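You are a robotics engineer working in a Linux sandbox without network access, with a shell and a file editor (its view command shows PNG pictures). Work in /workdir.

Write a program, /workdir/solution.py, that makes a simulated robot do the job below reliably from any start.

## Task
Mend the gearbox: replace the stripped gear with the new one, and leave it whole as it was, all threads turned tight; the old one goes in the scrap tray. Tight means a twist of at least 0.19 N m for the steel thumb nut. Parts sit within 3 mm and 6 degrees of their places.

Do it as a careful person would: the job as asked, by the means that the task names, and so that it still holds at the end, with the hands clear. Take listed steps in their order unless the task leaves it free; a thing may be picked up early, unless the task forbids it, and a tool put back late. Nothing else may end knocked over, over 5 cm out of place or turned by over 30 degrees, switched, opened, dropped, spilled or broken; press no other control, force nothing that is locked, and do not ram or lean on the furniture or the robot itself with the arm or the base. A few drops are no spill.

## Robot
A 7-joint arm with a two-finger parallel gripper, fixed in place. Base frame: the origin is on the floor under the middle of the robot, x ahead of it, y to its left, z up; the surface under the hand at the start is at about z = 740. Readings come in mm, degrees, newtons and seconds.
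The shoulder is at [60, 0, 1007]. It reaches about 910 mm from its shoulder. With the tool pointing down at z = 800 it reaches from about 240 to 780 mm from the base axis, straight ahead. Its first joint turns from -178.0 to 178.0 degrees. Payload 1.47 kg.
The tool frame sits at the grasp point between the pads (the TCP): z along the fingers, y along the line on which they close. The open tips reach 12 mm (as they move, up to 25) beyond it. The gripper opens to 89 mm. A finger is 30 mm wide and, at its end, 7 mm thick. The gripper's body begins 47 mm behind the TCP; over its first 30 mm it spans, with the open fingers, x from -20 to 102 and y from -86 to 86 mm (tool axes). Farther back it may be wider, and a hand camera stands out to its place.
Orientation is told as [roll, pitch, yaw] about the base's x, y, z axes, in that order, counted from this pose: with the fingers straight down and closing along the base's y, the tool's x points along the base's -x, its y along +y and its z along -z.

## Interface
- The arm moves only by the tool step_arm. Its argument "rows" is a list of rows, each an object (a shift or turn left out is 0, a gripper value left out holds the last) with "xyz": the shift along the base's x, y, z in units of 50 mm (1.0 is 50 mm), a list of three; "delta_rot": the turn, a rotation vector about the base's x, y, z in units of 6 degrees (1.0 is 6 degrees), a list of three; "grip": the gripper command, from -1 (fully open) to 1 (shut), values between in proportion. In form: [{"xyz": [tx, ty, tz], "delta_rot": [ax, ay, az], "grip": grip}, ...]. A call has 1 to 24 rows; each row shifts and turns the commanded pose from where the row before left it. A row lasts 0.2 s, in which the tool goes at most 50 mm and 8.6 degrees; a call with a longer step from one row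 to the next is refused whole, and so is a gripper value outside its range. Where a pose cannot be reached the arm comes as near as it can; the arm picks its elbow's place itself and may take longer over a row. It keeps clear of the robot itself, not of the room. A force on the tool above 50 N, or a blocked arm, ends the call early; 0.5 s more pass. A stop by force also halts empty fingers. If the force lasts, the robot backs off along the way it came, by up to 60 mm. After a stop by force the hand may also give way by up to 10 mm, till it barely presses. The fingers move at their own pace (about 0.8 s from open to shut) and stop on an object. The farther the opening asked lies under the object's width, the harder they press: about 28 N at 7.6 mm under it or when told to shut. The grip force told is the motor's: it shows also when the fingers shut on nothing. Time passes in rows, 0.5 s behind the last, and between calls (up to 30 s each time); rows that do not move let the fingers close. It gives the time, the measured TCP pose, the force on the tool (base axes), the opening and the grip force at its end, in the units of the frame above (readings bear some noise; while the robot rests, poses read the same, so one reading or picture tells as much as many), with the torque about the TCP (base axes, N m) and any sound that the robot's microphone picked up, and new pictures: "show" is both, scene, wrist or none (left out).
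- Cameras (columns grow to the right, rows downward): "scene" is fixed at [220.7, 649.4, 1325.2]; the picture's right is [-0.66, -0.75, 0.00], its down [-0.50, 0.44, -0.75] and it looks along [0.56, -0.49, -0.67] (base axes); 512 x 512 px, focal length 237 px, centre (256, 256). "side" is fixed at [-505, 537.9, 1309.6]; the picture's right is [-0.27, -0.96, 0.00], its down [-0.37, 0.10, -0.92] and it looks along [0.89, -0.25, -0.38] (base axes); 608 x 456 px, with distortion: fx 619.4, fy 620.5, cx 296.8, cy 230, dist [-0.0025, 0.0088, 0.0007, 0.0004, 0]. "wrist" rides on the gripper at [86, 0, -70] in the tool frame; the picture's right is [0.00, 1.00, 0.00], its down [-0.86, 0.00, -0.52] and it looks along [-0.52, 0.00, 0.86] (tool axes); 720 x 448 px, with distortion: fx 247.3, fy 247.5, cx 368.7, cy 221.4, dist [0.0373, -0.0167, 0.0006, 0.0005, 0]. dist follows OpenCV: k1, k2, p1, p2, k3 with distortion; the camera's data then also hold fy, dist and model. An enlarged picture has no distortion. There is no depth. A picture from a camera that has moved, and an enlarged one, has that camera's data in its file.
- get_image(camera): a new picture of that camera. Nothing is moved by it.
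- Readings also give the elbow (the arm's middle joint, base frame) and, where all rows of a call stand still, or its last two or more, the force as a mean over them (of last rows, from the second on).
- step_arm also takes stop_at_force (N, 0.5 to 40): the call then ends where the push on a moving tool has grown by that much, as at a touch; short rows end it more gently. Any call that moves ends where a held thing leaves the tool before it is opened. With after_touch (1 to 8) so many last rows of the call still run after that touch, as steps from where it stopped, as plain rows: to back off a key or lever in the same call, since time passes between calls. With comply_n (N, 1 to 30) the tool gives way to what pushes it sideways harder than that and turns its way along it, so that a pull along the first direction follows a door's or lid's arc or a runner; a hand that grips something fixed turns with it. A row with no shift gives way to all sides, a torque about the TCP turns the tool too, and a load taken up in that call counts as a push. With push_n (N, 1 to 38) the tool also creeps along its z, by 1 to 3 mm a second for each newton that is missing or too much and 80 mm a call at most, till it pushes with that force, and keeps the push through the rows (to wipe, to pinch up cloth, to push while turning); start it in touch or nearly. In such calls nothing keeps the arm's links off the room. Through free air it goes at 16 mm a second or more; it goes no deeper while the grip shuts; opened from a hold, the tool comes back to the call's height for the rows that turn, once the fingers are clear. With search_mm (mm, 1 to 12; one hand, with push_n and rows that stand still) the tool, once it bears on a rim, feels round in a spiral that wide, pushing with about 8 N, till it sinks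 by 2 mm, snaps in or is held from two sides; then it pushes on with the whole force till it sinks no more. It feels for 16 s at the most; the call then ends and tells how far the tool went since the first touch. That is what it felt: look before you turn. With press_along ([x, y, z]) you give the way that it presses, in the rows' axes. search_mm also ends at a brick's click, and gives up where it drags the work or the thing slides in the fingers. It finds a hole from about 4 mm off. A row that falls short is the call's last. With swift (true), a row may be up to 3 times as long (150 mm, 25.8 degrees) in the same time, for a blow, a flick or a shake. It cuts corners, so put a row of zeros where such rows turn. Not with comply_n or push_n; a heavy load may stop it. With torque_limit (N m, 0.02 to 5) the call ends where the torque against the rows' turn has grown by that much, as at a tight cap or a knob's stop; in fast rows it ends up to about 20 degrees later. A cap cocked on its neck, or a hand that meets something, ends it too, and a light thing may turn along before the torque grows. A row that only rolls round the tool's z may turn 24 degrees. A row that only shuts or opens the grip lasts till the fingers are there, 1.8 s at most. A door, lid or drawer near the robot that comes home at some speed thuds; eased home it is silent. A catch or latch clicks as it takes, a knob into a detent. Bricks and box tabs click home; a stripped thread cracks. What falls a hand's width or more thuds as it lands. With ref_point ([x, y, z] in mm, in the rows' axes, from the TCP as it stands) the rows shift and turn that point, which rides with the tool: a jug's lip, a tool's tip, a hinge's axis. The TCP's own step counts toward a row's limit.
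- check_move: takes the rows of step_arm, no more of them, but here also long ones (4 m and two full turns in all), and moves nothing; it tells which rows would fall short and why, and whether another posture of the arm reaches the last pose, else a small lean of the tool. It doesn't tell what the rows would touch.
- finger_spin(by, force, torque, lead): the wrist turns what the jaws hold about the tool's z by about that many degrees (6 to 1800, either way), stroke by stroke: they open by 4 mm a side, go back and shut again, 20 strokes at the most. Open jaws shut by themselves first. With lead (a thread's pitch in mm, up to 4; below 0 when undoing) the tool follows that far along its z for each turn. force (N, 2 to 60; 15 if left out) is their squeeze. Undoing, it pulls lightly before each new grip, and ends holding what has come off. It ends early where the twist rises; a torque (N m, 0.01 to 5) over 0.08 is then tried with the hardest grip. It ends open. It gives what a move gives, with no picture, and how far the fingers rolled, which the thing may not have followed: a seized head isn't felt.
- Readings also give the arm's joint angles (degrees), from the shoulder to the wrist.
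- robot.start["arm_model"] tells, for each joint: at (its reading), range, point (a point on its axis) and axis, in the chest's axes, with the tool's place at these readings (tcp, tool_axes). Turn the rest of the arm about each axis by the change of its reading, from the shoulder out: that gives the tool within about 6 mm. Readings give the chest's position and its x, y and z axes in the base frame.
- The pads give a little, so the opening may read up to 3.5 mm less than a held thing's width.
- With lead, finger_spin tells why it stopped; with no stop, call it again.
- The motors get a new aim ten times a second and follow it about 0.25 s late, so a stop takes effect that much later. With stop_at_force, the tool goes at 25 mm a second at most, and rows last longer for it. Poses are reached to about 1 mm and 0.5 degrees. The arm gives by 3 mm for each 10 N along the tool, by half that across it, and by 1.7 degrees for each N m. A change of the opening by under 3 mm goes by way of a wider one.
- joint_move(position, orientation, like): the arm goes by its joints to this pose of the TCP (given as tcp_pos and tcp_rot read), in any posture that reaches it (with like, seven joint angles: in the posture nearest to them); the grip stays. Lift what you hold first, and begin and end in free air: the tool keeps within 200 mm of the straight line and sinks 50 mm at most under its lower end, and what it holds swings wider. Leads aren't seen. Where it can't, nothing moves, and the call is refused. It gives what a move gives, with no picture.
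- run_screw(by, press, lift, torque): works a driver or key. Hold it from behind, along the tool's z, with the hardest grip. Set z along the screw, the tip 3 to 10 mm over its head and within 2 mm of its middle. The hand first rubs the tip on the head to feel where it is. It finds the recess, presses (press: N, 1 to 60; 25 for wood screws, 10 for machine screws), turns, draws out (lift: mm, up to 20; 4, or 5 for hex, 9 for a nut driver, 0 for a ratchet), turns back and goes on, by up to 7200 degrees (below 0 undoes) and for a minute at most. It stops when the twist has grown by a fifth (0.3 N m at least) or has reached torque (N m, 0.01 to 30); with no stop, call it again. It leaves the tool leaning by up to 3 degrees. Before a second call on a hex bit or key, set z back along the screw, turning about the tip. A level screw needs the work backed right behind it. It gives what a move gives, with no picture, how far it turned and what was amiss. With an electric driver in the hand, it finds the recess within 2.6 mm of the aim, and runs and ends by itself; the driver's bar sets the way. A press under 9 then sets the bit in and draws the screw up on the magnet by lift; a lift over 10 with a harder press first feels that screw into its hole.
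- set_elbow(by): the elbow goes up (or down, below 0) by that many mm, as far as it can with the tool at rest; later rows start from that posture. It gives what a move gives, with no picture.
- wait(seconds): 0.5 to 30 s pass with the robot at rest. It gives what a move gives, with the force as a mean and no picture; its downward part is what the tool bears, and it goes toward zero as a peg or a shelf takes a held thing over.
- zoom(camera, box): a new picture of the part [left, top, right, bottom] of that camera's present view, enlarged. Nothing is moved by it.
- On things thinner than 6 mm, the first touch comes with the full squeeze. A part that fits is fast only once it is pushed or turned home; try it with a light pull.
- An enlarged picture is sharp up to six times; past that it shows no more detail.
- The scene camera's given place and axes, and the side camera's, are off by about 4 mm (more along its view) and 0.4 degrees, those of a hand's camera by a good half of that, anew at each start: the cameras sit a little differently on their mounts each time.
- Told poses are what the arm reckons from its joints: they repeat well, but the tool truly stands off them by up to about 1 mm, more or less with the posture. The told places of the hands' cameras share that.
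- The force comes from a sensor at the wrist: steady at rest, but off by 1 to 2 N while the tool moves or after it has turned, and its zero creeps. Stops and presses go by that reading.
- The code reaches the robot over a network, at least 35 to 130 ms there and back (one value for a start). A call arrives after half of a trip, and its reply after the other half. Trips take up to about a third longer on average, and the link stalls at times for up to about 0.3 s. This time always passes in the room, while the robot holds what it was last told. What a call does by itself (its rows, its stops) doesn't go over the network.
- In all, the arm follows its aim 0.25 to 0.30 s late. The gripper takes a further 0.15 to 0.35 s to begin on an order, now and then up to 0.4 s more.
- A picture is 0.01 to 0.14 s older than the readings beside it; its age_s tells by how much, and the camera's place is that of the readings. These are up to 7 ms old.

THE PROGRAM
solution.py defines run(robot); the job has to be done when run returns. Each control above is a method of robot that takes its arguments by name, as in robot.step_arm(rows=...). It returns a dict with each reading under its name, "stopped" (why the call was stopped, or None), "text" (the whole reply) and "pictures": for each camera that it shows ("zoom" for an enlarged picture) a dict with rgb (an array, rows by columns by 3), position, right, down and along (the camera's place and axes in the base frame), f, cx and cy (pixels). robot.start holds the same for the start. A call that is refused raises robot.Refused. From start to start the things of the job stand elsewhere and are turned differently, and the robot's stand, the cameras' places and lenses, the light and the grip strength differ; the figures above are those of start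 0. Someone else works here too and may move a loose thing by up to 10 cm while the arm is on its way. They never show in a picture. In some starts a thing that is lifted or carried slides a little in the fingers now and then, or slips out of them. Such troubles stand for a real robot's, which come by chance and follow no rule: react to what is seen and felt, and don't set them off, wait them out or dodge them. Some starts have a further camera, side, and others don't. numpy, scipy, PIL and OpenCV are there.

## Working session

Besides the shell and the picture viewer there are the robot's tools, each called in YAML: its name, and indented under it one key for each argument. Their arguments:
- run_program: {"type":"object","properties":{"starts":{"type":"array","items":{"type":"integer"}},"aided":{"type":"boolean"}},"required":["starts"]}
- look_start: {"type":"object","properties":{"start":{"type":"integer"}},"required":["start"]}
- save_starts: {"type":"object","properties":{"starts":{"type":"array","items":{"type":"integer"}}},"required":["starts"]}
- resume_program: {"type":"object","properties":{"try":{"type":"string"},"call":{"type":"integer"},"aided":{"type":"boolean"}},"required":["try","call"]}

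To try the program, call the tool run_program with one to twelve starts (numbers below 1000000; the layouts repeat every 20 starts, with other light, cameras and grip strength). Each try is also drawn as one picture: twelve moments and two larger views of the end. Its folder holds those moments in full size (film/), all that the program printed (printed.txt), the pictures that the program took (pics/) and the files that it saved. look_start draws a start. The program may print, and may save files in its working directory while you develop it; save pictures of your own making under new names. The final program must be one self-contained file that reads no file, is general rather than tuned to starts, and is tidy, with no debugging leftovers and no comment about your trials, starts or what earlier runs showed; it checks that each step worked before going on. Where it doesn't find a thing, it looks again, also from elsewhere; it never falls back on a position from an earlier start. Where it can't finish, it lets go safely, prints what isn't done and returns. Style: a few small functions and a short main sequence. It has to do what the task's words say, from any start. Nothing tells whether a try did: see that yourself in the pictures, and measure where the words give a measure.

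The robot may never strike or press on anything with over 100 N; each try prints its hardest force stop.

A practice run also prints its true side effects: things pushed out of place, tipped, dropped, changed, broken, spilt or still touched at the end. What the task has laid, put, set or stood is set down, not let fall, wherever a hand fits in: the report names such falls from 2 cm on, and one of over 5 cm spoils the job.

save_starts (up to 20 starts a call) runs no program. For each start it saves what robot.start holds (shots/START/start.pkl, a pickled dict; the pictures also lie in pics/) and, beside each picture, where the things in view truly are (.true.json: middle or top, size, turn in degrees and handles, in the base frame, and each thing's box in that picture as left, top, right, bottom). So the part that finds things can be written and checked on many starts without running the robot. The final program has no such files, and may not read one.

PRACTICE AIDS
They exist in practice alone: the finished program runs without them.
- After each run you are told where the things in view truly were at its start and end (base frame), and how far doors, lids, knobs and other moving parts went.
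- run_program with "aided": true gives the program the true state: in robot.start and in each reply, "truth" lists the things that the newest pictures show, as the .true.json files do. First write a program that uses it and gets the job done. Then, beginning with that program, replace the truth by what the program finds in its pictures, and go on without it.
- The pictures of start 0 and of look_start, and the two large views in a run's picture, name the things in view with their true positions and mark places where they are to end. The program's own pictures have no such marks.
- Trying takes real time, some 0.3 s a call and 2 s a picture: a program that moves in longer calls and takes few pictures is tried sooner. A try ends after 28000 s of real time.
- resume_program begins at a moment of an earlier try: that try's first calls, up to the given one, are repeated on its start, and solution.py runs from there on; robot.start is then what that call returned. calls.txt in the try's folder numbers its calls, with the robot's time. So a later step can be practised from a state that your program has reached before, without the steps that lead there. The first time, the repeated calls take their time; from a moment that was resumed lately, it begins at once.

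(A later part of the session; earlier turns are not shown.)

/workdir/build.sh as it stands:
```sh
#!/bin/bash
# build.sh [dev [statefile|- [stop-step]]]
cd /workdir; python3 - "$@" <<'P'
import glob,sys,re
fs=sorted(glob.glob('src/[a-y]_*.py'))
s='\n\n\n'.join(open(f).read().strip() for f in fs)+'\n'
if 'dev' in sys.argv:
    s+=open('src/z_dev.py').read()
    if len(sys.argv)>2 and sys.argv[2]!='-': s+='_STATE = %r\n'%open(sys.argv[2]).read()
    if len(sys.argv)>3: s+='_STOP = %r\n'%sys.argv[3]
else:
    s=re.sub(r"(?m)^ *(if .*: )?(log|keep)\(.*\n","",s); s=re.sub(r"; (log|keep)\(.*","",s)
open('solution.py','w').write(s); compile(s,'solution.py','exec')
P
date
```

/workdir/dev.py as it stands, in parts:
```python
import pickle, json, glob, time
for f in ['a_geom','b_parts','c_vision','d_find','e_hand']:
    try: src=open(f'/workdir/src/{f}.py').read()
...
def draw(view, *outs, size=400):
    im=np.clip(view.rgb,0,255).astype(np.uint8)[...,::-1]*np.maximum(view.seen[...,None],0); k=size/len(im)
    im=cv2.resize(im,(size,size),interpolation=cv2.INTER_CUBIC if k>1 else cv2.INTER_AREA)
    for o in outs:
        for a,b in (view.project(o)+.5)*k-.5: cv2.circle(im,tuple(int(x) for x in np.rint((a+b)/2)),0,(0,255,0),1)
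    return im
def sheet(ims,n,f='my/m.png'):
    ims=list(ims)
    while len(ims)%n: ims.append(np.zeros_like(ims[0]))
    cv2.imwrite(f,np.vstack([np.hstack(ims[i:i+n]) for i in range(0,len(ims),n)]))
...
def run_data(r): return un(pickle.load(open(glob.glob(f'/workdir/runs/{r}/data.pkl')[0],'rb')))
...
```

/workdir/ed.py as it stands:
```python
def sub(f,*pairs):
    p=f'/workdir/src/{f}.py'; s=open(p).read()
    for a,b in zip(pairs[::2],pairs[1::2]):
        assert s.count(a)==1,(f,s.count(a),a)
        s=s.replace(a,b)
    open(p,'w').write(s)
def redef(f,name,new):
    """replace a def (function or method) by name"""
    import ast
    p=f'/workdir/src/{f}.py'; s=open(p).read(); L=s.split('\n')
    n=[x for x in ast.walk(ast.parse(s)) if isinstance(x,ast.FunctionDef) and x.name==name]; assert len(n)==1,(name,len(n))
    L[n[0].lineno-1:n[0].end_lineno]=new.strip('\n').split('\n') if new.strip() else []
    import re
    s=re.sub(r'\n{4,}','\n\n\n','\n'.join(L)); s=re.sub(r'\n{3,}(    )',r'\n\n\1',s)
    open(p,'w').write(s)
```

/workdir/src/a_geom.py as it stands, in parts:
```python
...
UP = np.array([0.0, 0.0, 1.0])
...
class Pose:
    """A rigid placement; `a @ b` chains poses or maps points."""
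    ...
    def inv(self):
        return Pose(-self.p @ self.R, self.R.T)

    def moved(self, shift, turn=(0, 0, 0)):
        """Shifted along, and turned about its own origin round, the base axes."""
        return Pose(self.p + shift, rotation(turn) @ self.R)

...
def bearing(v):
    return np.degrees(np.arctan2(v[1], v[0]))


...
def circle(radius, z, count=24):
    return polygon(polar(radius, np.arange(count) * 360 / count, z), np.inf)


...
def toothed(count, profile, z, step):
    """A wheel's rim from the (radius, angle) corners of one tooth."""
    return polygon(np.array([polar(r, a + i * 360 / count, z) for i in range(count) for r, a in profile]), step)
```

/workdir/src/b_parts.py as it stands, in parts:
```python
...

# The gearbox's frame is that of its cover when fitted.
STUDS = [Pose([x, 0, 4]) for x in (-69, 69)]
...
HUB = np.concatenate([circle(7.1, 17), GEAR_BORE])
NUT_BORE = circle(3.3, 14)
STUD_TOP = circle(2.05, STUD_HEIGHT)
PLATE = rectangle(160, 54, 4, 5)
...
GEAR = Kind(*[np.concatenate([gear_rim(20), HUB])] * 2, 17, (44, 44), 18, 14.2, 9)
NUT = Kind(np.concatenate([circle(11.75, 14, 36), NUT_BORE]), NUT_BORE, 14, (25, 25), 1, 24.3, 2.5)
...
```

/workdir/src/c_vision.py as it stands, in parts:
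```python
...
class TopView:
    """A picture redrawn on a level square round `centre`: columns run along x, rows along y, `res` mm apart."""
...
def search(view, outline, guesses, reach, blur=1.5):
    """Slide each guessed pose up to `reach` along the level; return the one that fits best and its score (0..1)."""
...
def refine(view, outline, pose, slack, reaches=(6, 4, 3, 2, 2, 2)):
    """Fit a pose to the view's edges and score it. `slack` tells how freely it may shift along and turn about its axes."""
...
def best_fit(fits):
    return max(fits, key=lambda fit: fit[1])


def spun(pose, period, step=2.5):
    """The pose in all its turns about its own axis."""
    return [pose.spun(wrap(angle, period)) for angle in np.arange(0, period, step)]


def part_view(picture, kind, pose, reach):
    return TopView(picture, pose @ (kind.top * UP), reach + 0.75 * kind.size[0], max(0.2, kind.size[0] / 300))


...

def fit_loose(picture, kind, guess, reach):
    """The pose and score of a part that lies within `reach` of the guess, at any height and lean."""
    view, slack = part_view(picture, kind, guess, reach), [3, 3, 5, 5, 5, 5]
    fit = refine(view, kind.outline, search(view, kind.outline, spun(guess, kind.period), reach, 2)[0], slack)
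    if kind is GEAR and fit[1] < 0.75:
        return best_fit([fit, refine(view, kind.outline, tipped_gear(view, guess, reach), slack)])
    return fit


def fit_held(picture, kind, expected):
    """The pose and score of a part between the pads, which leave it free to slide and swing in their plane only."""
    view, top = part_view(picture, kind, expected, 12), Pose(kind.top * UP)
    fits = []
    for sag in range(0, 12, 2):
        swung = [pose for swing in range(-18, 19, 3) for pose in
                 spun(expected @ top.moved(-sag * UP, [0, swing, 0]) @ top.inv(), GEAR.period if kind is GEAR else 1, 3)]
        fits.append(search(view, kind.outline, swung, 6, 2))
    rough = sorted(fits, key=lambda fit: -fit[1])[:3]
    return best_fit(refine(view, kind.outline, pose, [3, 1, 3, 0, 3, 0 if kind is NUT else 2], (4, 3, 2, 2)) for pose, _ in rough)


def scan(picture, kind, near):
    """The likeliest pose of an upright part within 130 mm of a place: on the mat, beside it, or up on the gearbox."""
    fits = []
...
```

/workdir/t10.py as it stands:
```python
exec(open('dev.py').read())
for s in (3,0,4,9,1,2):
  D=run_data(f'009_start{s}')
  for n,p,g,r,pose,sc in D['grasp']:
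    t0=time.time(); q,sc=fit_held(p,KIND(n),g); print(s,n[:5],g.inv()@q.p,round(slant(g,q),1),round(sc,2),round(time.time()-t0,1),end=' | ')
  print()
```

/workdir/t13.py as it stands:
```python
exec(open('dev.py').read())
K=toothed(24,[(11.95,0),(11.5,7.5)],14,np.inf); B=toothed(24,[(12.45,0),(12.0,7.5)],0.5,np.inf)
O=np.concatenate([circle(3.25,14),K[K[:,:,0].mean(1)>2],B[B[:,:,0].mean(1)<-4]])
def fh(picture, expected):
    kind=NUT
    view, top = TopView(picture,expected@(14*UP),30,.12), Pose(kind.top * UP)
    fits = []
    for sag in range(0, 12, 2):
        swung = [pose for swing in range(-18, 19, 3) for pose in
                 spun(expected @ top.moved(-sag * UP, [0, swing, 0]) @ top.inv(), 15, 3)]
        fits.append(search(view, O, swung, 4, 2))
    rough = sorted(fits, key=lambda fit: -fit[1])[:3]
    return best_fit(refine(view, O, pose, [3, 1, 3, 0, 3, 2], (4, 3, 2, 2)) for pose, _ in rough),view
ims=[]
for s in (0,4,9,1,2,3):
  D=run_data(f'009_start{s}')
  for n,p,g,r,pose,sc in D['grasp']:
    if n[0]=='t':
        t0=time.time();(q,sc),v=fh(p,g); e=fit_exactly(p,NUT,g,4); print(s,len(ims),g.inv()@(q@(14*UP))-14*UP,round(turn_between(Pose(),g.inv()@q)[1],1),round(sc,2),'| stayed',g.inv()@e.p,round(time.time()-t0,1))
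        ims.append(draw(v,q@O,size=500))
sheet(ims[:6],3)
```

View /workdir/my/m.png

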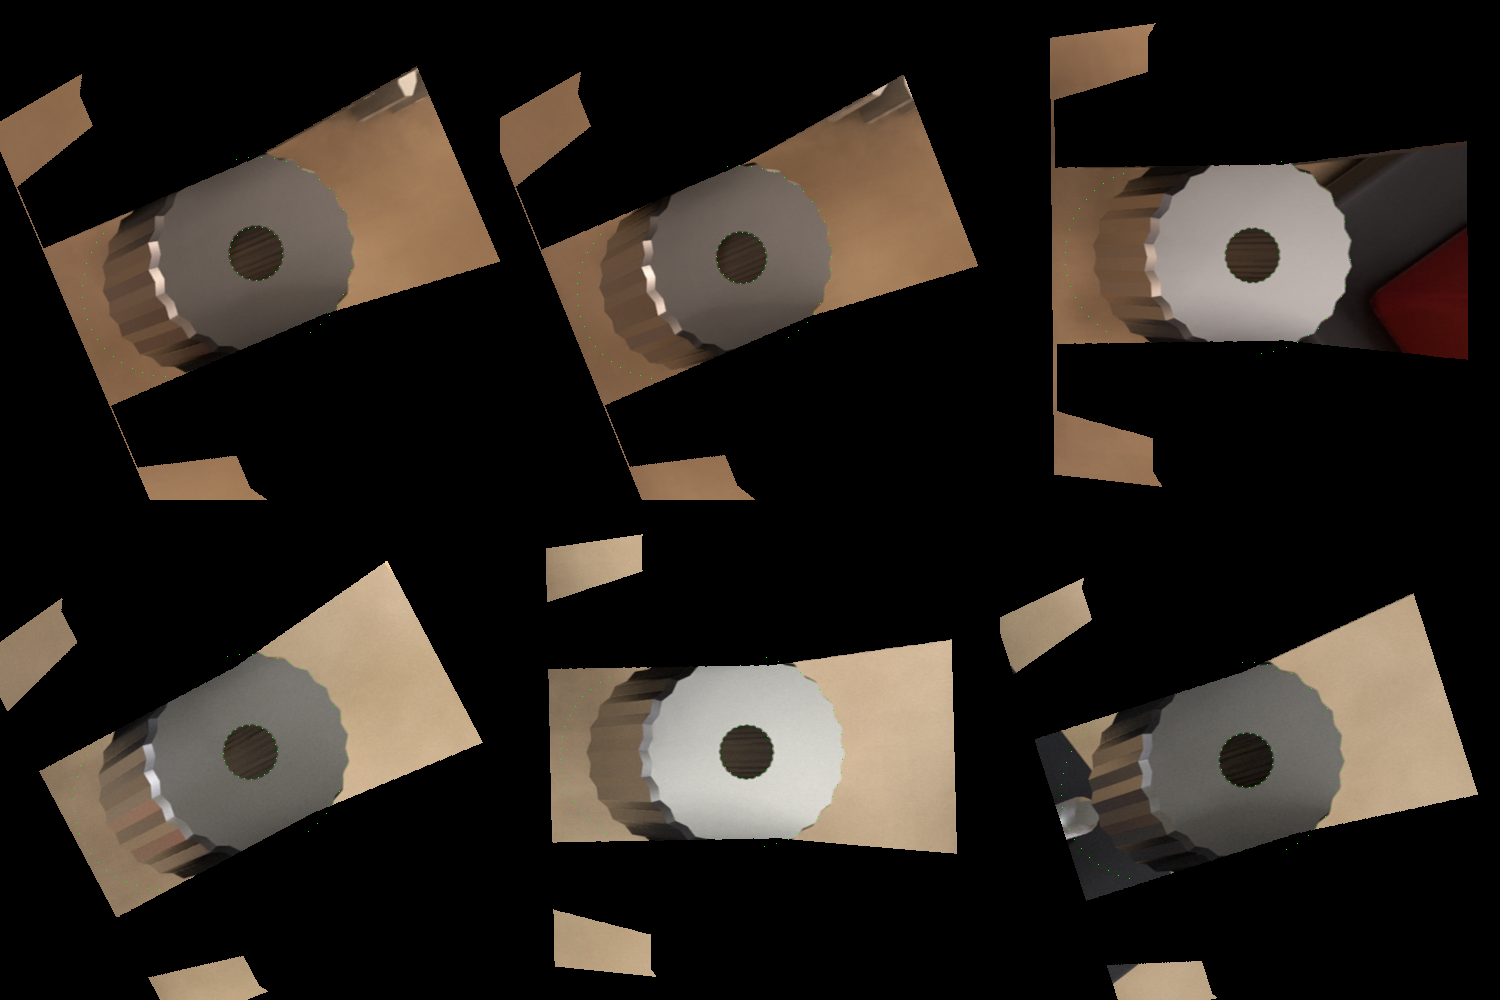

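```bash
cd /workdir && for z in 4.0 4.3 4.6; do echo z=$z; sed -i -E "s/\(12.0,7.5\)\],[0-9.]+,/(12.0,7.5)],$z,/" t13.py; python3 t13.py | cut -c1-75; done
```

```text
z=4.0
0 0 [ 3.49  0.48 -3.02] -1.9 0.75 | stayed [ 0.48  0.56 -0.  ] 0.9
0 1 [ 2.77  0.27 -4.42] 1.7 0.63 | stayed [-1.59  0.25 -0.  ] 0.9
0 2 [ 3.18  0.51 -2.98] -2.1 0.77 | stayed [0.23 0.59 0.  ] 0.8
4 3 [ 3.98  0.28 -3.92] -2.4 0.67 | stayed [-0.09  0.18  0.  ] 0.8
4 4 [ 3.64  0.04 -3.95] -2.3 0.76 | stayed [-0.49  0.2  -0.  ] 0.8
4 5 [ 3.51  0.8  -4.12] -3.1 0.69 | stayed [-0.84  0.96  0.  ] 0.7
4 6 [ 3.65 -0.35 -3.05] -2.5 0.78 | stayed [ 0.44 -0.22 -0.  ] 0.7
9 7 [ 2.15  0.4  -3.53] -1.7 0.67 | stayed [-1.43  0.27  0.  ] 0.7
9 8 [ 3.84  0.36 -4.04] -2.8 0.74 | stayed [-0.3   0.22 -0.  ] 0.7
9 9 [ 3.07  0.   -2.94] -1.6 0.7 | stayed [-0.04 -0.14 -0.  ] 0.7
9 10 [ 4.85 -0.17 -4.26] -2.4 0.74 | stayed [0.42 0.05 0.  ] 0.7
1 11 [ 2.76 -0.32 -4.2 ] -1.9 0.73 | stayed [-1.37 -0.41  0.  ] 0.8
1 12 [ 3.19 -0.6  -3.38] -1.7 0.71 | stayed [-0.17 -0.69 -0.  ] 0.8
1 13 [ 2.65 -0.2  -2.78] -1.0 0.77 | stayed [-0.18 -0.14 -0.  ] 0.8
1 14 [ 5.23  0.53 -4.07] -3.6 0.71 | stayed [1.14 0.38 0.  ] 0.8
2 15 [ 3.16 -0.03 -3.63] -2.1 0.68 | stayed [-0.59  0.1  -0.  ] 0.7
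2 16 [ 3.    0.21 -3.75] -2.4 0.82 | stayed [-0.87  0.33 -0.  ] 0.9
2 17 [ 4.39  0.99 -4.09] -3.3 0.69 | stayed [0.15 0.85 0.  ] 0.8
2 18 [ 1.52  0.21 -0.17] -0.3 0.67 | stayed [ 1.35  0.22 -0.  ] 0.9
3 19 [ 3.69  0.17 -4.05] -2.2 0.83 | stayed [-0.28 -0.05  0.  ] 0.8
3 20 [ 3.7  -0.26 -3.83] -3.5 0.78 | stayed [-0.07 -0.26  0.  ] 0.8
z=4.3
0 0 [ 2.85  0.49 -2.35] -1.1 0.82 | stayed [ 0.48  0.56 -0.  ] 0.8
0 1 [ 4.14  0.2  -5.9 ] 0.8 0.68 | stayed [-1.59  0.25 -0.  ] 0.8
0 2 [ 2.34  0.54 -2.12] -1.6 0.82 | stayed [0.23 0.59 0.  ] 0.8
4 3 [ 3.61  0.28 -3.57] -2.1 0.71 | stayed [-0.09  0.18  0.  ] 0.8
4 4 [ 3.12  0.05 -3.45] -1.9 0.84 | stayed [-0.49  0.2  -0.  ] 0.8
4 5 [ 2.97  0.81 -3.6 ] -1.9 0.81 | stayed [-0.84  0.96  0.  ] 0.8
4 6 [ 4.15 -0.29 -3.53] -2.5 0.81 | stayed [ 0.44 -0.22 -0.  ] 0.9
9 7 [ 2.31  0.4  -3.67] -1.7 0.78 | stayed [-1.43  0.27  0.  ] 0.7
9 8 [ 3.95  0.07 -4.11] -2.7 0.8 | stayed [-0.3   0.22 -0.  ] 0.7
9 9 [ 2.49 -0.02 -2.39] -1.3 0.79 | stayed [-0.04 -0.14 -0.  ] 0.7
9 10 [ 3.32 -0.1  -2.78] -1.4 0.81 | stayed [0.42 0.05 0.  ] 0.7
1 11 [ 2.29 -0.36 -3.73] -1.6 0.8 | stayed [-1.37 -0.41  0.  ] 0.8
1 12 [ 4.24 -0.56 -4.44] -2.1 0.78 | stayed [-0.17 -0.69 -0.  ] 0.8
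1 13 [ 2.73 -0.08 -2.99] -1.9 0.82 | stayed [-0.18 -0.14 -0.  ] 0.8
1 14 [ 3.79  0.31 -2.48] -0.9 0.84 | stayed [1.14 0.38 0.  ] 0.8
2 15 [ 3.33 -0.03 -3.79] -2.2 0.71 | stayed [-0.59  0.1  -0.  ] 0.7
2 16 [ 2.48  0.22 -3.23] -2.1 0.87 | stayed [-0.87  0.33 -0.  ] 0.7
2 17 [ 3.23  0.72 -2.96] -1.9 0.77 | stayed [0.15 0.85 0.  ] 0.8
2 18 [ 1.53  0.21 -0.18] -0.2 0.69 | stayed [ 1.35  0.22 -0.  ] 0.7
3 19 [ 3.16  0.1  -3.51] -1.8 0.88 | stayed [-0.28 -0.05  0.  ] 0.7
3 20 [ 2.14 -0.09 -2.24] -1.6 0.84 | stayed [-0.07 -0.26  0.  ] 0.7
z=4.6
0 0 [ 2.28  0.51 -1.76] -0.7 0.87 | stayed [ 0.48  0.56 -0.  ] 0.8
0 1 [ 5.37  0.14 -7.19] 0.3 0.83 | stayed [-1.59  0.25 -0.  ] 0.8
0 2 [ 1.89  0.55 -1.68] -1.2 0.86 | stayed [0.23 0.59 0.  ] 0.8
4 3 [ 2.83  0.26 -2.82] -1.7 0.78 | stayed [-0.09  0.18  0.  ] 0.8
4 4 [ 2.06  0.1  -2.42] -1.2 0.88 | stayed [-0.49  0.2  -0.  ] 0.9
4 5 [ 1.77  0.86 -2.45] -1.1 0.86 | stayed [-0.84  0.96  0.  ] 0.8
4 6 [ 2.21 -0.31 -1.67] -1.0 0.85 | stayed [ 0.44 -0.22 -0.  ] 0.9
9 7 [ 1.3   0.19 -2.56] -0.4 0.91 | stayed [-1.43  0.27  0.  ] 0.8
9 8 [ 2.47  0.2  -2.48] -0.6 0.89 | stayed [-0.3   0.22 -0.  ] 0.8
9 9 [ 1.83 -0.04 -1.75] -0.8 0.85 | stayed [-0.04 -0.14 -0.  ] 0.8
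9 10 [ 2.85 -0.06 -2.3 ] -0.9 0.88 | stayed [0.42 0.05 0.  ] 0.8
1 11 [ 1.77 -0.37 -3.21] -1.2 0.87 | stayed [-1.37 -0.41  0.  ] 0.8
1 12 [ 3.66 -0.57 -3.85] -1.7 0.8 | stayed [-0.17 -0.69 -0.  ] 0.8
1 13 [ 2.2  -0.07 -2.44] -1.4 0.85 | stayed [-0.18 -0.14 -0.  ] 0.8
1 14 [ 3.31  0.29 -2.13] -1.3 0.87 | stayed [1.14 0.38 0.  ] 1.1
2 15 [ 2.52  0.   -2.99] -1.6 0.78 | stayed [-0.59  0.1  -0.  ] 0.8
2 16 [ 1.89  0.25 -2.67] -1.9 0.9 | stayed [-0.87  0.33 -0.  ] 0.9
2 17 [ 2.69  0.74 -2.44] -1.6 0.83 | stayed [0.15 0.85 0.  ] 0.7
2 18 [ 3.52  0.17 -2.06] -1.6 0.86 | stayed [ 1.35  0.22 -0.  ] 0.7
3 19 [ 2.59  0.   -2.93] -1.5 0.93 | stayed [-0.28 -0.05  0.  ] 0.7
3 20 [ 1.39 -0.13 -1.45] -0.8 0.91 | stayed [-0.07 -0.26  0.  ] 0.8
```

```bash
cd /workdir && for z in 5.5; do echo z=$z; sed -i -E "s/\(12.0,7.5\)\],[0-9.]+,/(12.0,7.5)],$z,/" t13.py; python3 t13.py | cut -c1-75; done
```

```text
z=5.5
0 0 [0.09 0.55 0.4 ] 0.4 0.9 | stayed [ 0.48  0.56 -0.  ] 0.9
0 1 [ 2.95  0.25 -4.62] 1.6 0.91 | stayed [-1.59  0.25 -0.  ] 0.9
0 2 [-0.4   0.58  0.63] 0.3 0.93 | stayed [0.23 0.59 0.  ] 0.8
4 3 [-0.12  0.18  0.01] 0.0 0.88 | stayed [-0.09  0.18  0.  ] 0.8
4 4 [ 0.14  0.17 -0.61] -0.0 0.95 | stayed [-0.49  0.2  -0.  ] 0.8
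4 5 [-0.76  0.95 -0.07] 0.2 0.9 | stayed [-0.84  0.96  0.  ] 1.0
4 6 [-0.1  -0.22  0.52] 0.3 0.9 | stayed [ 0.44 -0.22 -0.  ] 0.9
9 7 [-0.81  0.26 -0.61] 0.3 0.94 | stayed [-1.43  0.27  0.  ] 0.7
9 8 [ 0.21  0.21 -0.51] -0.2 0.95 | stayed [-0.3   0.22 -0.  ] 0.8
9 9 [-0.36 -0.12  0.3 ] 0.1 0.92 | stayed [-0.04 -0.14 -0.  ] 0.8
9 10 [0.17 0.02 0.23] 0.4 0.94 | stayed [0.42 0.05 0.  ] 0.8
1 11 [-0.63 -0.4  -0.76] 0.5 0.96 | stayed [-1.37 -0.41  0.  ] 0.8
1 12 [ 0.64 -0.68 -0.83] 0.1 0.95 | stayed [-0.17 -0.69 -0.  ] 0.8
1 13 [-0.33 -0.14  0.14] 0.3 0.94 | stayed [-0.18 -0.14 -0.  ] 0.9
1 14 [0.51 0.37 0.63] 0.4 0.91 | stayed [1.14 0.38 0.  ] 0.8
2 15 [-0.22  0.08 -0.35] 0.1 0.91 | stayed [-0.59  0.1  -0.  ] 0.7
2 16 [-0.95  0.33  0.07] 0.0 0.96 | stayed [-0.87  0.33 -0.  ] 0.8
2 17 [-0.19  0.85  0.32] 0.2 0.94 | stayed [0.15 0.85 0.  ] 0.7
2 18 [0.73 0.22 0.58] 0.3 0.92 | stayed [ 1.35  0.22 -0.  ] 0.8
3 19 [ 0.16 -0.01 -0.46] 0.2 0.94 | stayed [-0.28 -0.05  0.  ] 0.7
3 20 [-0.51 -0.28  0.45] 0.4 0.91 | stayed [-0.07 -0.26  0.  ] 0.7
```

```bash
cd /workdir && cat > t14.py <<'E'
exec(open('dev.py').read())
K=toothed(24,[(11.97,0),(11.52,7.5)],14,np.inf); B=toothed(24,[(12.47,0),(12.0,7.5)],5.5,np.inf)
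O=np.concatenate([circle(3.25,14),K[K[:,:,0].mean(1)>2],B[B[:,:,0].mean(1)<-2]])
def fk(picture,pose):
    view=TopView(picture,pose@(14*UP),28,.12); top=pose@(14*UP)
    away=pose.spun(bearing((top-view.eye)@pose.R))
    q,_=search(view,O,spun(away,15,1.5),1,2.5)
    return refine(view,O,q,[3,3,5,3,3,3]),view
ims=[]
for s in (0,4,9,1,2,3):
  D=run_data(f'009_start{s}')
  z=[g.p[2] for n,p,g,r,pose,sc in D['sees'] if n[0]=='t' and g.p[2]<760]
  lev=max(set(np.round(z,2)),key=list(np.round(z,2)).count)
  for n,p,g,r,pose,sc in D['sees']:
    if n[0]=='t' and sc>.55:
        pose,sc=fit_loose(p,NUT,g,r)
        (q,s2),v=fk(p,pose); L=lev+55*(pose.p[2]>780)
        print(s,round(pose.p[2]-L,2),round(pose.tilt,1),round(sc,2),'->',round(q.p[2]-L,2),round(q.tilt,1),round(s2,2),L>780); ims.append(draw(v,q@O,size=375))
sheet(ims[:12],4)
E
python3 t14.py
```

```text
0 4.34 2.0 0.86 -> 0.63 0.5 0.9 False
0 5.42 2.0 0.86 -> 0.72 0.6 0.88 False
0 4.65 1.3 0.85 -> 0.52 0.6 0.86 False
0 1.27 0.3 0.91 -> 0.56 0.6 0.88 False
0 1.89 1.4 0.91 -> 0.43 0.8 0.86 False
0 0.48 0.4 0.91 -> 0.26 0.7 0.84 False
4 -0.8 1.0 0.82 -> -0.21 0.4 0.85 False
4 0.03 0.3 0.92 -> -0.45 0.6 0.9 False
4 0.8 0.2 0.9 -> 0.13 0.5 0.91 False
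4 2.8 0.3 0.83 -> 4.32 0.5 0.93 True
4 5.56 2.9 0.78 -> -0.1 0.3 0.78 False
4 2.34 2.4 0.91 -> 0.03 0.5 0.91 False
4 3.08 0.2 0.88 -> 4.06 0.2 0.93 True
9 -1.12 1.1 0.82 -> -0.47 0.7 0.85 False
9 -1.12 0.4 0.91 -> -0.17 0.6 0.92 False
9 -1.15 0.5 0.9 -> -0.17 0.4 0.85 False
9 4.64 0.2 0.88 -> 4.15 0.2 0.97 True
9 -0.87 0.7 0.82 -> -0.17 0.5 0.89 False
9 3.65 0.5 0.78 -> 4.01 0.4 0.92 True
1 0.07 0.3 0.91 -> -0.14 0.4 0.94 False
1 -0.53 0.8 0.9 -> -0.25 0.5 0.91 False
1 0.12 0.4 0.72 -> -0.28 0.5 0.87 False
1 3.53 0.2 0.85 -> 4.35 0.3 0.97 True
1 -0.14 0.9 0.89 -> 0.12 0.7 0.88 False
1 3.1 0.2 0.83 -> 4.13 0.3 0.97 True
2 -0.83 0.6 0.77 -> -0.13 0.5 0.87 False
2 -1.28 0.4 0.92 -> -0.03 0.4 0.92 False
2 -1.06 0.7 0.91 -> -0.04 0.8 0.93 False
2 4.45 0.7 0.86 -> 4.19 0.3 0.96 True
2 -1.21 0.8 0.81 -> -0.03 0.5 0.88 False
2 3.61 0.3 0.89 -> 4.09 0.2 0.93 True
3 0.35 0.1 0.92 -> 0.64 0.7 0.92 False
3 -0.71 0.5 0.89 -> 0.14 0.7 0.88 False
```

```bash
cd /workdir && cat > /tmp/e.py <<'E'
exec(open('/workdir/ed.py').read())
sub('b_parts','''NUT_BORE = circle(3.3, 14)
''','''NUT_BORE = circle(3.25, 14)
NUT_RIMS = np.concatenate([NUT_BORE, knurls(12, 14), knurls(12.5, 5.5) * [-1, 1, 1]])
''','''# The gearbox's frame''','''def knurls(radius, z):
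    """Half of a thumb nut's rim."""
    rim = toothed(24, [(radius, 0), (radius - 0.5, 7.5)], z, np.inf)
    return rim[rim[..., 0].mean(1) > 2]


# The gearbox's frame''')
sub('c_vision','''def fit_loose(picture''','''def fit_knurls(picture, rough, slack):
    """A closer fit of a nut, by the rims whose bevels don't show: the far upper and the near lower one."""
    view = TopView(picture, rough @ (NUT.top * UP), 28, 0.12)
    away = rough.spun(bearing((rough.p - view.eye) @ rough.R))
    pose, score = refine(view, NUT_RIMS, search(view, NUT_RIMS, spun(away, 15, 1.5), 1, 2.5)[0], slack)
    return pose.spun(-(rough.inv() @ pose).yaw), score


def fit_loose(picture''','''    if kind is GEAR and fit[1] < 0.75:''','''    if kind is NUT and fit[1] > 0.4:
        return fit_knurls(picture, fit[0], slack)
    if kind is GEAR and fit[1] < 0.75:''')
redef('c_vision','fit_held','''
def fit_held(picture, kind, expected):
    """The pose and score of a part between the pads, which leave it free to slide and swing in their plane only."""
    view, top = part_view(picture, kind, expected, 12), Pose(kind.top * UP)
    fits, slack = [], [3, 1, 3, 0, 3, 2]
    for sag in range(0, 12, 2):
        swung = [pose for swing in range(-18, 19, 3) for pose in
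                 spun(expected @ top.moved(-sag * UP, [0, swing, 0]) @ top.inv(), GEAR.period if kind is GEAR else 1, 3)]
        fits.append(search(view, kind.outline, swung, 6, 2))
    rough = [pose for pose, _ in sorted(fits, key=lambda fit: -fit[1])[:3]]
    if kind is NUT:
        return best_fit(fit_knurls(picture, pose, slack) for pose in rough)
    return best_fit(refine(view, kind.outline, pose, slack, (4, 3, 2, 2)) for pose in rough)
''')
E
python3 /tmp/e.py; python3 t10.py | tr '|' '\n' | grep -v '^ *$' | awk '{$1=$1};1' | paste - - - | column -t -s$'\t'
```

```text
bash: column: command not found
```

```bash
cd /workdir && python3 t10.py | tr '|' '\n' | grep thumb | awk '{$1=$1};1' | paste - - -
```

```text
3 thumb [ 0.17 -0.03 -0.53] 0.3 0.95 0.5	3 thumb [-0.48 -0.26 0.32] 0.4 0.89 0.4	0 thumb [0.1 0.55 0.29] 0.4 0.89 0.4
0 thumb [ 2.58 0.26 -4.66] 1.8 0.88 0.4	0 thumb [-0.3 0.5 0.46] 0.5 0.93 0.4	4 thumb [-0.06 0.17 -0.08] 0.1 0.87 0.4
4 thumb [ 0.21 0.17 -0.68] 0.1 0.93 0.4	4 thumb [-0.61 0.9 -0.26] 0.3 0.91 0.4	4 thumb [ 0.03 -0.22 0.38] 0.0 0.88 0.4
9 thumb [-0.58 0.27 -0.9 ] 0.1 0.94 0.4	9 thumb [ 0.51 0.26 -0.72] 0.4 0.94 0.4	9 thumb [-0.17 -0.11 0.13] 0.1 0.9 0.4
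9 thumb [0.17 0.03 0.13] 0.4 0.93 0.4	1 thumb [-0.56 -0.41 -0.94] 0.4 0.96 0.4	1 thumb [ 0.71 -0.77 -0.92] 0.3 0.95 0.4
1 thumb [-0.24 -0.13 -0.03] 0.3 0.93 0.4	1 thumb [0.62 0.37 0.42] 0.3 0.9 0.4	2 thumb [-0.09 0.09 -0.51] 0.1 0.9 0.4
2 thumb [-0.75 0.33 -0.12] 0.0 0.96 0.4	2 thumb [-0. 0.96 0.13] 0.5 0.93 0.4	2 thumb [0.81 0.23 0.44] 0.3 0.92 0.4
```

```bash
cd /workdir && ./build.sh dev
```

```text
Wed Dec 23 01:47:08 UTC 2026
```

run_program:
  starts: [0,3,6,7]

```text
start 0: the program ran to its end; ended at 500 s after 225 calls; force stops 0; side effects: none; picture: runs/010_start0/film.png
truly, at the start (base frame, mm): gearbox housing middle [564.0, 287.0, 784.0], turned -35.0 degrees; large gear middle [588.0, 263.0, 796.0], turned -35.0 degrees; new gear middle [734.0, 144.0, 759.0], turned 57.0 degrees; gear cover middle [561.0, 282.0, 815.0], turned -35.0 degrees; steel thumb nut middle [504.0, 322.0, 817.0], turned -35.0 degrees; steel thumb nut middle [617.0, 242.0, 817.0], turned -35.0 degrees; scrap top [426.0, 409.0, 755.0], turned 98.0 degrees; scrap tray middle [426.0, 409.0, 765.0], turned 98.0 degrees; brown work mat middle [527.0, 286.0, 745.0], turned -45.0 degrees
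truly, at the end (base frame, mm): gearbox housing middle [564.0, 288.0, 784.0], turned -35.0 degrees; large gear middle [588.0, 264.0, 796.0], turned -35.0 degrees; new gear middle [551.0, 289.0, 796.0], turned -17.0 degrees; gear cover middle [560.0, 283.0, 815.0], turned -34.0 degrees; steel thumb nut middle [504.0, 322.0, 817.0], turned 124.0 degrees; steel thumb nut middle [617.0, 243.0, 817.0], turned -77.0 degrees; stripped gear middle [424.0, 408.0, 763.0], turned -9.0 degrees; scrap top [426.0, 409.0, 755.0], turned 98.0 degrees; brown work mat middle [527.0, 287.0, 745.0], turned -45.0 degrees; scrap tray middle [426.0, 409.0, 765.0], turned 98.0 degrees; gearbox leaflet middle [807.0, 469.0, 873.0], turned -34.0 degrees
The gearbox is mended.

start 3: the program ran to its end; ended at 483 s after 225 calls; force stops 0; side effects: none; picture: runs/010_start3/film.png
truly, at the start (base frame, mm): gearbox housing middle [447.0, 269.0, 784.0], turned -73.0 degrees; brass pinion middle [429.0, 310.0, 796.0], turned -73.0 degrees; large gear middle [451.0, 236.0, 796.0], turned -73.0 degrees; new gear middle [530.0, 138.0, 759.0], turned 15.0 degrees; gear cover middle [442.0, 267.0, 815.0], turned -73.0 degrees; steel thumb nut middle [422.0, 334.0, 817.0], turned -73.0 degrees; steel thumb nut middle [462.0, 201.0, 817.0], turned -73.0 degrees; stripped gear middle [439.0, 279.0, 796.0], turned -73.0 degrees; scrap top [351.0, 432.0, 755.0], turned -46.0 degrees; scrap tray middle [351.0, 432.0, 765.0], turned -46.0 degrees; brown work mat middle [453.0, 246.0, 745.0], turned -46.0 degrees
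truly, at the end (base frame, mm): gearbox housing middle [446.0, 268.0, 784.0], turned -73.0 degrees; brass pinion middle [428.0, 309.0, 796.0], turned -73.0 degrees; large gear middle [450.0, 235.0, 796.0], turned -73.0 degrees; new gear middle [437.0, 278.0, 796.0], turned 125.0 degrees; gear cover middle [441.0, 266.0, 815.0], turned -73.0 degrees; steel thumb nut middle [421.0, 333.0, 817.0], turned 103.0 degrees; steel thumb nut middle [460.0, 201.0, 817.0], turned -111.0 degrees; stripped gear middle [352.0, 432.0, 763.0], turned -54.0 degrees; scrap top [351.0, 432.0, 755.0], turned -46.0 degrees; brown work mat middle [453.0, 246.0, 745.0], turned -46.0 degrees; scrap tray middle [351.0, 432.0, 765.0], turned -46.0 degrees; gearbox leaflet middle [684.0, 448.0, 873.0], turned -62.0 degrees
The gearbox is mended.

start 6: the program ran to its end; ended at 500 s after 239 calls; force stops 0; side effects: none; picture: runs/010_start6/film.png
truly, at the start (base frame, mm): gearbox housing middle [473.0, 355.0, 784.0], turned -102.0 degrees; brass pinion middle [476.0, 399.0, 796.0], turned -102.0 degrees; large gear middle [460.0, 324.0, 796.0], turned -102.0 degrees; new gear middle [564.0, 531.0, 748.0], turned 42.0 degrees; gear cover middle [467.0, 356.0, 815.0], turned -102.0 degrees; steel thumb nut middle [481.0, 423.0, 817.0], turned -102.0 degrees; steel thumb nut middle [453.0, 288.0, 817.0], turned -102.0 degrees; stripped gear middle [471.0, 367.0, 796.0], turned -102.0 degrees; scrap top [406.0, 528.0, 755.0], turned 102.0 degrees; scrap tray middle [406.0, 528.0, 765.0], turned 102.0 degrees; brown work mat middle [459.0, 377.0, 745.0], turned -48.0 degrees
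truly, at the end (base frame, mm): gearbox housing middle [472.0, 355.0, 784.0], turned -102.0 degrees; brass pinion middle [475.0, 399.0, 796.0], turned -102.0 degrees; large gear middle [459.0, 324.0, 796.0], turned -101.0 degrees; new gear middle [468.0, 367.0, 796.0], turned -68.0 degrees; gear cover middle [466.0, 355.0, 815.0], turned -102.0 degrees; steel thumb nut middle [481.0, 423.0, 817.0], turned 115.0 degrees; steel thumb nut middle [451.0, 288.0, 817.0], turned -119.0 degrees; stripped gear middle [407.0, 527.0, 763.0], turned -87.0 degrees; scrap top [406.0, 528.0, 755.0], turned 102.0 degrees; brown work mat middle [459.0, 377.0, 745.0], turned -48.0 degrees; scrap tray middle [406.0, 528.0, 765.0], turned 102.0 degrees
The gearbox is mended.

start 7: the program ran to its end; ended at 529 s after 250 calls; force stops 0; side effects: none; picture: runs/010_start7/film.png
truly, at the start (base frame, mm): gearbox housing middle [396.0, 304.0, 784.0], turned -47.0 degrees; brass pinion middle [362.0, 332.0, 796.0], turned -47.0 degrees; large gear middle [414.0, 276.0, 796.0], turned -47.0 degrees; new gear middle [552.0, 258.0, 758.0], turned 3.0 degrees; gear cover middle [392.0, 300.0, 815.0], turned -47.0 degrees; steel thumb nut middle [345.0, 351.0, 817.0], turned -47.0 degrees; steel thumb nut middle [439.0, 250.0, 817.0], turned -47.0 degrees; stripped gear middle [385.0, 309.0, 796.0], turned -47.0 degrees; scrap top [266.0, 429.0, 755.0], turned -43.0 degrees; brown work mat middle [378.0, 248.0, 745.0], turned -43.0 degrees; gearbox leaflet middle [652.0, 436.0, 873.0], turned -53.0 degrees
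truly, at the end (base frame, mm): gearbox housing middle [395.0, 303.0, 784.0], turned -47.0 degrees; brass pinion middle [361.0, 331.0, 796.0], turned -47.0 degrees; large gear middle [413.0, 274.0, 796.0], turned -47.0 degrees; gear cover middle [391.0, 298.0, 815.0], turned -47.0 degrees; steel thumb nut middle [344.0, 349.0, 817.0], turned 139.0 degrees; steel thumb nut middle [438.0, 248.0, 817.0], turned -70.0 degrees; stripped gear middle [266.0, 429.0, 763.0], turned -24.0 degrees; scrap top [267.0, 429.0, 755.0], turned -43.0 degrees; scrap tray middle [267.0, 429.0, 765.0], turned -43.0 degrees; brown work mat middle [378.0, 248.0, 745.0], turned -43.0 degrees; gearbox leaflet middle [652.0, 436.0, 873.0], turned -53.0 degrees; red t-shirt middle [241.0, 731.0, 779.0], its own corners (two of the hem, then the upper outer ends) [[302.0, 707.0, 745.0], [233.0, 709.0, 745.0], [174.0, 815.0, 745.0], [252.0, 777.0, 745.0]], the middle of its top edge [243.0, 755.0, 823.0], 17% lying open
fit the new gear: the grip on the new gear missed
The gearbox is mended.
```

View /workdir/runs/010_start7/film.png

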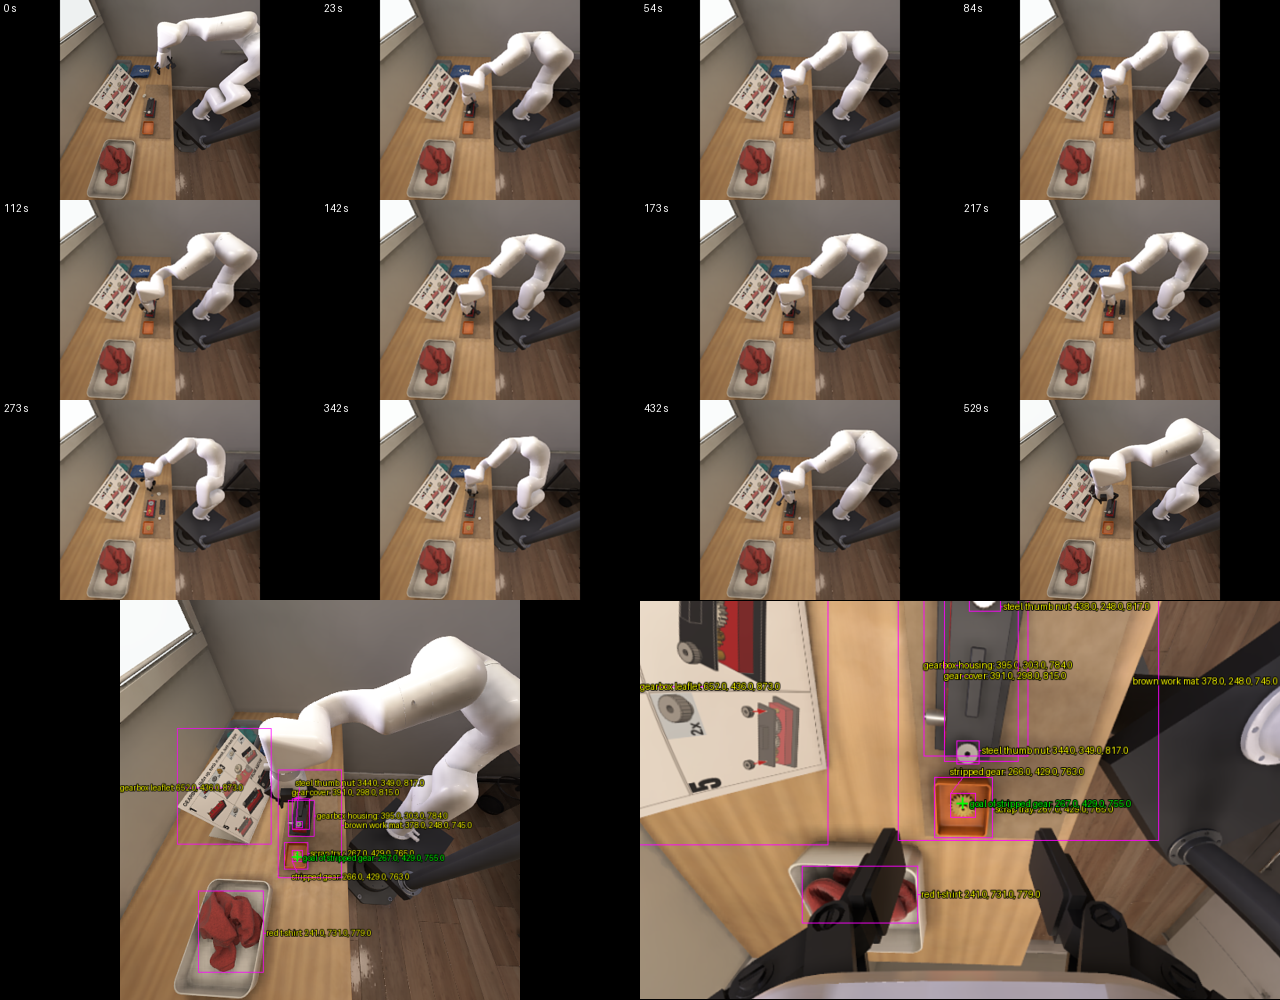

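```bash
cd /workdir; ls runs/010_start0; sed -n '/===== start the second/,$p' runs/010_start0/log.txt | cut -c1-230
```

```text
calls.txt
data.pkl
film
film.png
log.txt
pics
printed.txt
solution.py
state_0.txt
state_112.txt
state_128.txt
state_144.txt
state_160.txt
state_183.txt
state_199.txt
state_20.txt
state_22.txt
state_51.txt
state_80.txt
state_94.txt
    ===== start the second nut after call 183
184 t399 560.8 283.3 871.9 | 0.0 -0.1 -74.8 F -0.3 0.1 0.8 Mz 0.02 w 60.1 0 q7 -69
    stud [0.3  0.22 0.  ] 0.99
186 t401 422.6 297.3 871.4 | -0.1 0.2 -45.7 F -0.7 0.3 1.3 Mz 0.03 w 60.1 0 q7 -91
    sees thumb nut [422.69 298.33 750.48] [-0.05  0.36 -0.22] tilt 0.81 score 0.86
188 t403 422.5 298.8 799.6 | -0.2 0.2 -45.8 F -0.5 0.5 1.1 Mz 0.02 w 34.7 0 q7 -86
189 t405 422.7 298.5 778.6 | -0.2 0.2 -45.8 F 0.0 0.1 -0.2 Mz 0.0 w 34.7 0 q7 -84 stop_a=5
190 t406 422.5 298.3 777.6 | -0.2 0.2 -45.8 F -0.1 0.1 0.0 Mz 0.0 w 24.2 28 q7 -84
191 t408 423.2 298.0 798.5 | -0.1 0.2 -45.8 F -0.2 0.0 -0.4 Mz 0.0 w 24.2 28 q7 -86 stop_a=10
192 t412 504.1 323.0 861.3 | -0.2 0.5 -0.4 F -0.3 0.0 0.6 Mz 0.0 w 24.2 28 q7 -132
    grasp thumb nut [0.28 0.1  0.21] slant 0.26 score 0.95
      -> [  0.89   0.3  -26.89] -0.43
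194 t414 504.0 322.7 847.5 | -0.2 0.5 -0.5 F -0.4 0.0 0.4 Mz 0.01 w 24.2 28 q7 -131
195 t416 504.0 322.6 842.5 | -0.3 0.5 -0.5 F -0.1 -0.1 0.2 Mz -0.01 w 24.2 28 q7 -131 stop_a=4 TOUCH
    lower [ 0.08 -0.22 -0.1 ]
196 t421 504.5 322.8 842.0 | -0.1 -0.3 176.9 F -1.3 -1.7 1.4 Mz 0.01 w 23.8 28 q7 40
    off [-1.  -0.4  1.2] [-0.07  0.5   0.29]
197 t424 504.1 322.7 841.7 | 0.1 0.1 73.8 F -1.2 0.7 1.7 Mz 0.01 w 23.8 28 q7 138
    off [-0.6  0.5  1.2] [0.18 0.26 0.47]
198 t426 503.5 321.8 841.9 | 0.1 0.2 73.9 F -2.8 -1.7 -0.5 Mz 0.02 w 23.8 28 q7 138 stop_a=7 TOUCH
199 t428 505.0 322.6 842.0 | -0.2 -0.3 73.9 F -0.2 0.0 0.0 Mz 0.01 w 35.5 0 q7 137
    off [1.5 0.8 0.1] [ 0.4  -0.43 -0.  ]
    ===== tighten the second nut after call 199
200 t429 505.3 323.5 870.4 | -0.2 -0.3 73.9 F 0.1 0.0 0.2 Mz 0.0 w 35.5 0 q7 138
    nut [-1.34 -0.63  0.  ]
202 t430 504.7 322.8 864.6 | -0.1 -0.3 73.9 F 0.1 -0.1 0.5 Mz 0.01 w 35.5 0 q7 138
    off [1.3 0.4 0.2] [ 0.26 -0.18 -0.06]
203 t432 504.7 322.6 842.2 | -0.1 -0.3 73.9 F -0.2 -0.3 -0.1 Mz 0.0 w 35.5 0 q7 137 stop_a=5
    off [ 1.3  0.2 -0.2] [ 0.26 -0.18 -0.06]
204 t436 504.2 322.9 842.9 | -0.1 -0.4 -1.0 F -0.4 -0.2 1.1 Mz 0.02 w 33.5 0 q7 -129
205 t440 503.7 322.8 841.6 | -0.1 -0.1 73.2 F -2.3 -2.0 0.3 Mz 0.01 w 24.2 11 q7 139 torque=0.09
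206 t444 503.8 322.8 841.2 | -0.2 -0.3 -0.9 F 0.1 0.3 0.0 Mz -0.01 w 33.1 0 q7 -128
207 t448 503.5 322.5 840.5 | -0.2 0.1 72.9 F -1.6 -2.5 -0.5 Mz 0.0 w 24.2 10 q7 140 torque=0.09
208 t452 504.8 323.3 841.0 | -0.4 -0.3 -1.0 F -0.4 -0.4 0.1 Mz 0.0 w 33.1 0 q7 -128
    off [1.4 0.9 0.2] [-0.41 -0.29 -0.02]
209 t455 503.7 323.1 840.1 | -0.1 -0.3 73.0 F -0.6 0.4 -0.8 Mz -0.02 w 24.2 11 q7 139 torque=0.09
210 t459 504.4 323.1 840.3 | -0.2 -0.5 -0.8 F 0.3 0.2 0.4 Mz 0.01 w 33.1 0 q7 -129
    off [1.  0.7 0.3] [-0.21 -0.5   0.18]
211 t463 503.3 322.7 839.3 | -0.2 0.1 73.2 F -1.5 -2.0 -0.5 Mz 0.0 w 24.2 10 q7 139 torque=0.09
212 t467 504.8 323.1 839.4 | -0.1 -0.3 -0.8 F 0.1 0.0 -0.2 Mz 0.0 w 33.1 0 q7 -128
    off [1.4 0.7 0.2] [-0.1  -0.3   0.18]
213 t470 503.8 322.8 838.3 | -0.1 -0.1 73.1 F -1.6 -2.7 -0.3 Mz 0.0 w 24.2 10 q7 139 torque=0.09
214 t475 503.9 323.1 838.8 | -0.1 -0.2 -0.7 F 0.0 0.1 0.2 Mz 0.0 w 33.1 0 q7 -128
215 t478 503.8 322.7 837.8 | 0.0 -0.1 72.9 F -1.6 -2.2 -1.1 Mz 0.01 w 24.2 10 q7 139 torque=0.09
216 t482 504.6 322.7 837.5 | -0.1 -0.4 -0.7 F 0.0 -0.1 0.1 Mz 0.0 w 33.1 0 q7 -128
    off [ 1.2  0.3 -0.1] [-0.11 -0.4   0.28]
217 t486 504.7 322.4 837.0 | -0.1 0.0 -161.1 F 3.5 -0.9 -2.1 Mz -0.03 w 24.6 12 q7 21 torque=0.09 stopped in row 10: the torque grew by the amount asked; the commanded pose is now the measured one
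218 t487 502.6 322.7 837.0 | 0.1 -0.4 -161.1 F 0.8 0.1 -1.9 Mz -0.03 w 32.8 0 q7 21
219 t493 502.7 322.4 836.8 | -0.1 -0.2 159.0 F -0.1 0.0 0.2 Mz -0.11 w 23.8 28 q7 58 torque=0.28 stopped in row 15: the torque grew by the amount asked; the commanded pose is now the measured one
220 t495 502.7 322.4 836.8 | -0.1 -0.2 159.6 F 0.5 0.0 0.2 Mz -0.01 w 35.5 0 q7 58
221 t496 502.3 322.5 872.1 | -0.1 -0.2 159.6 F 0.4 0.3 0.0 Mz 0.01 w 59.7 0 q7 58
    sees thumb nut [503.89 321.97 809.75] [ 0.51 -0.42  0.05] tilt 0.44 score 0.96
223 t497 502.3 322.5 871.7 | -0.1 -0.2 159.6 F 0.5 0.0 0.3 Mz 0.01 w 69.4 0 q7 58
224 t499 502.8 322.5 891.9 | -0.1 -0.2 159.6 F -0.4 -0.2 0.0 Mz 0.0 w 69.4 0 q7 57 stop_a=8
225 t500 502.5 322.5 992.5 | -0.2 -0.2 159.6 F -0.3 -0.1 0.6 Mz 0.0 w 69.4 0 q7 57
```

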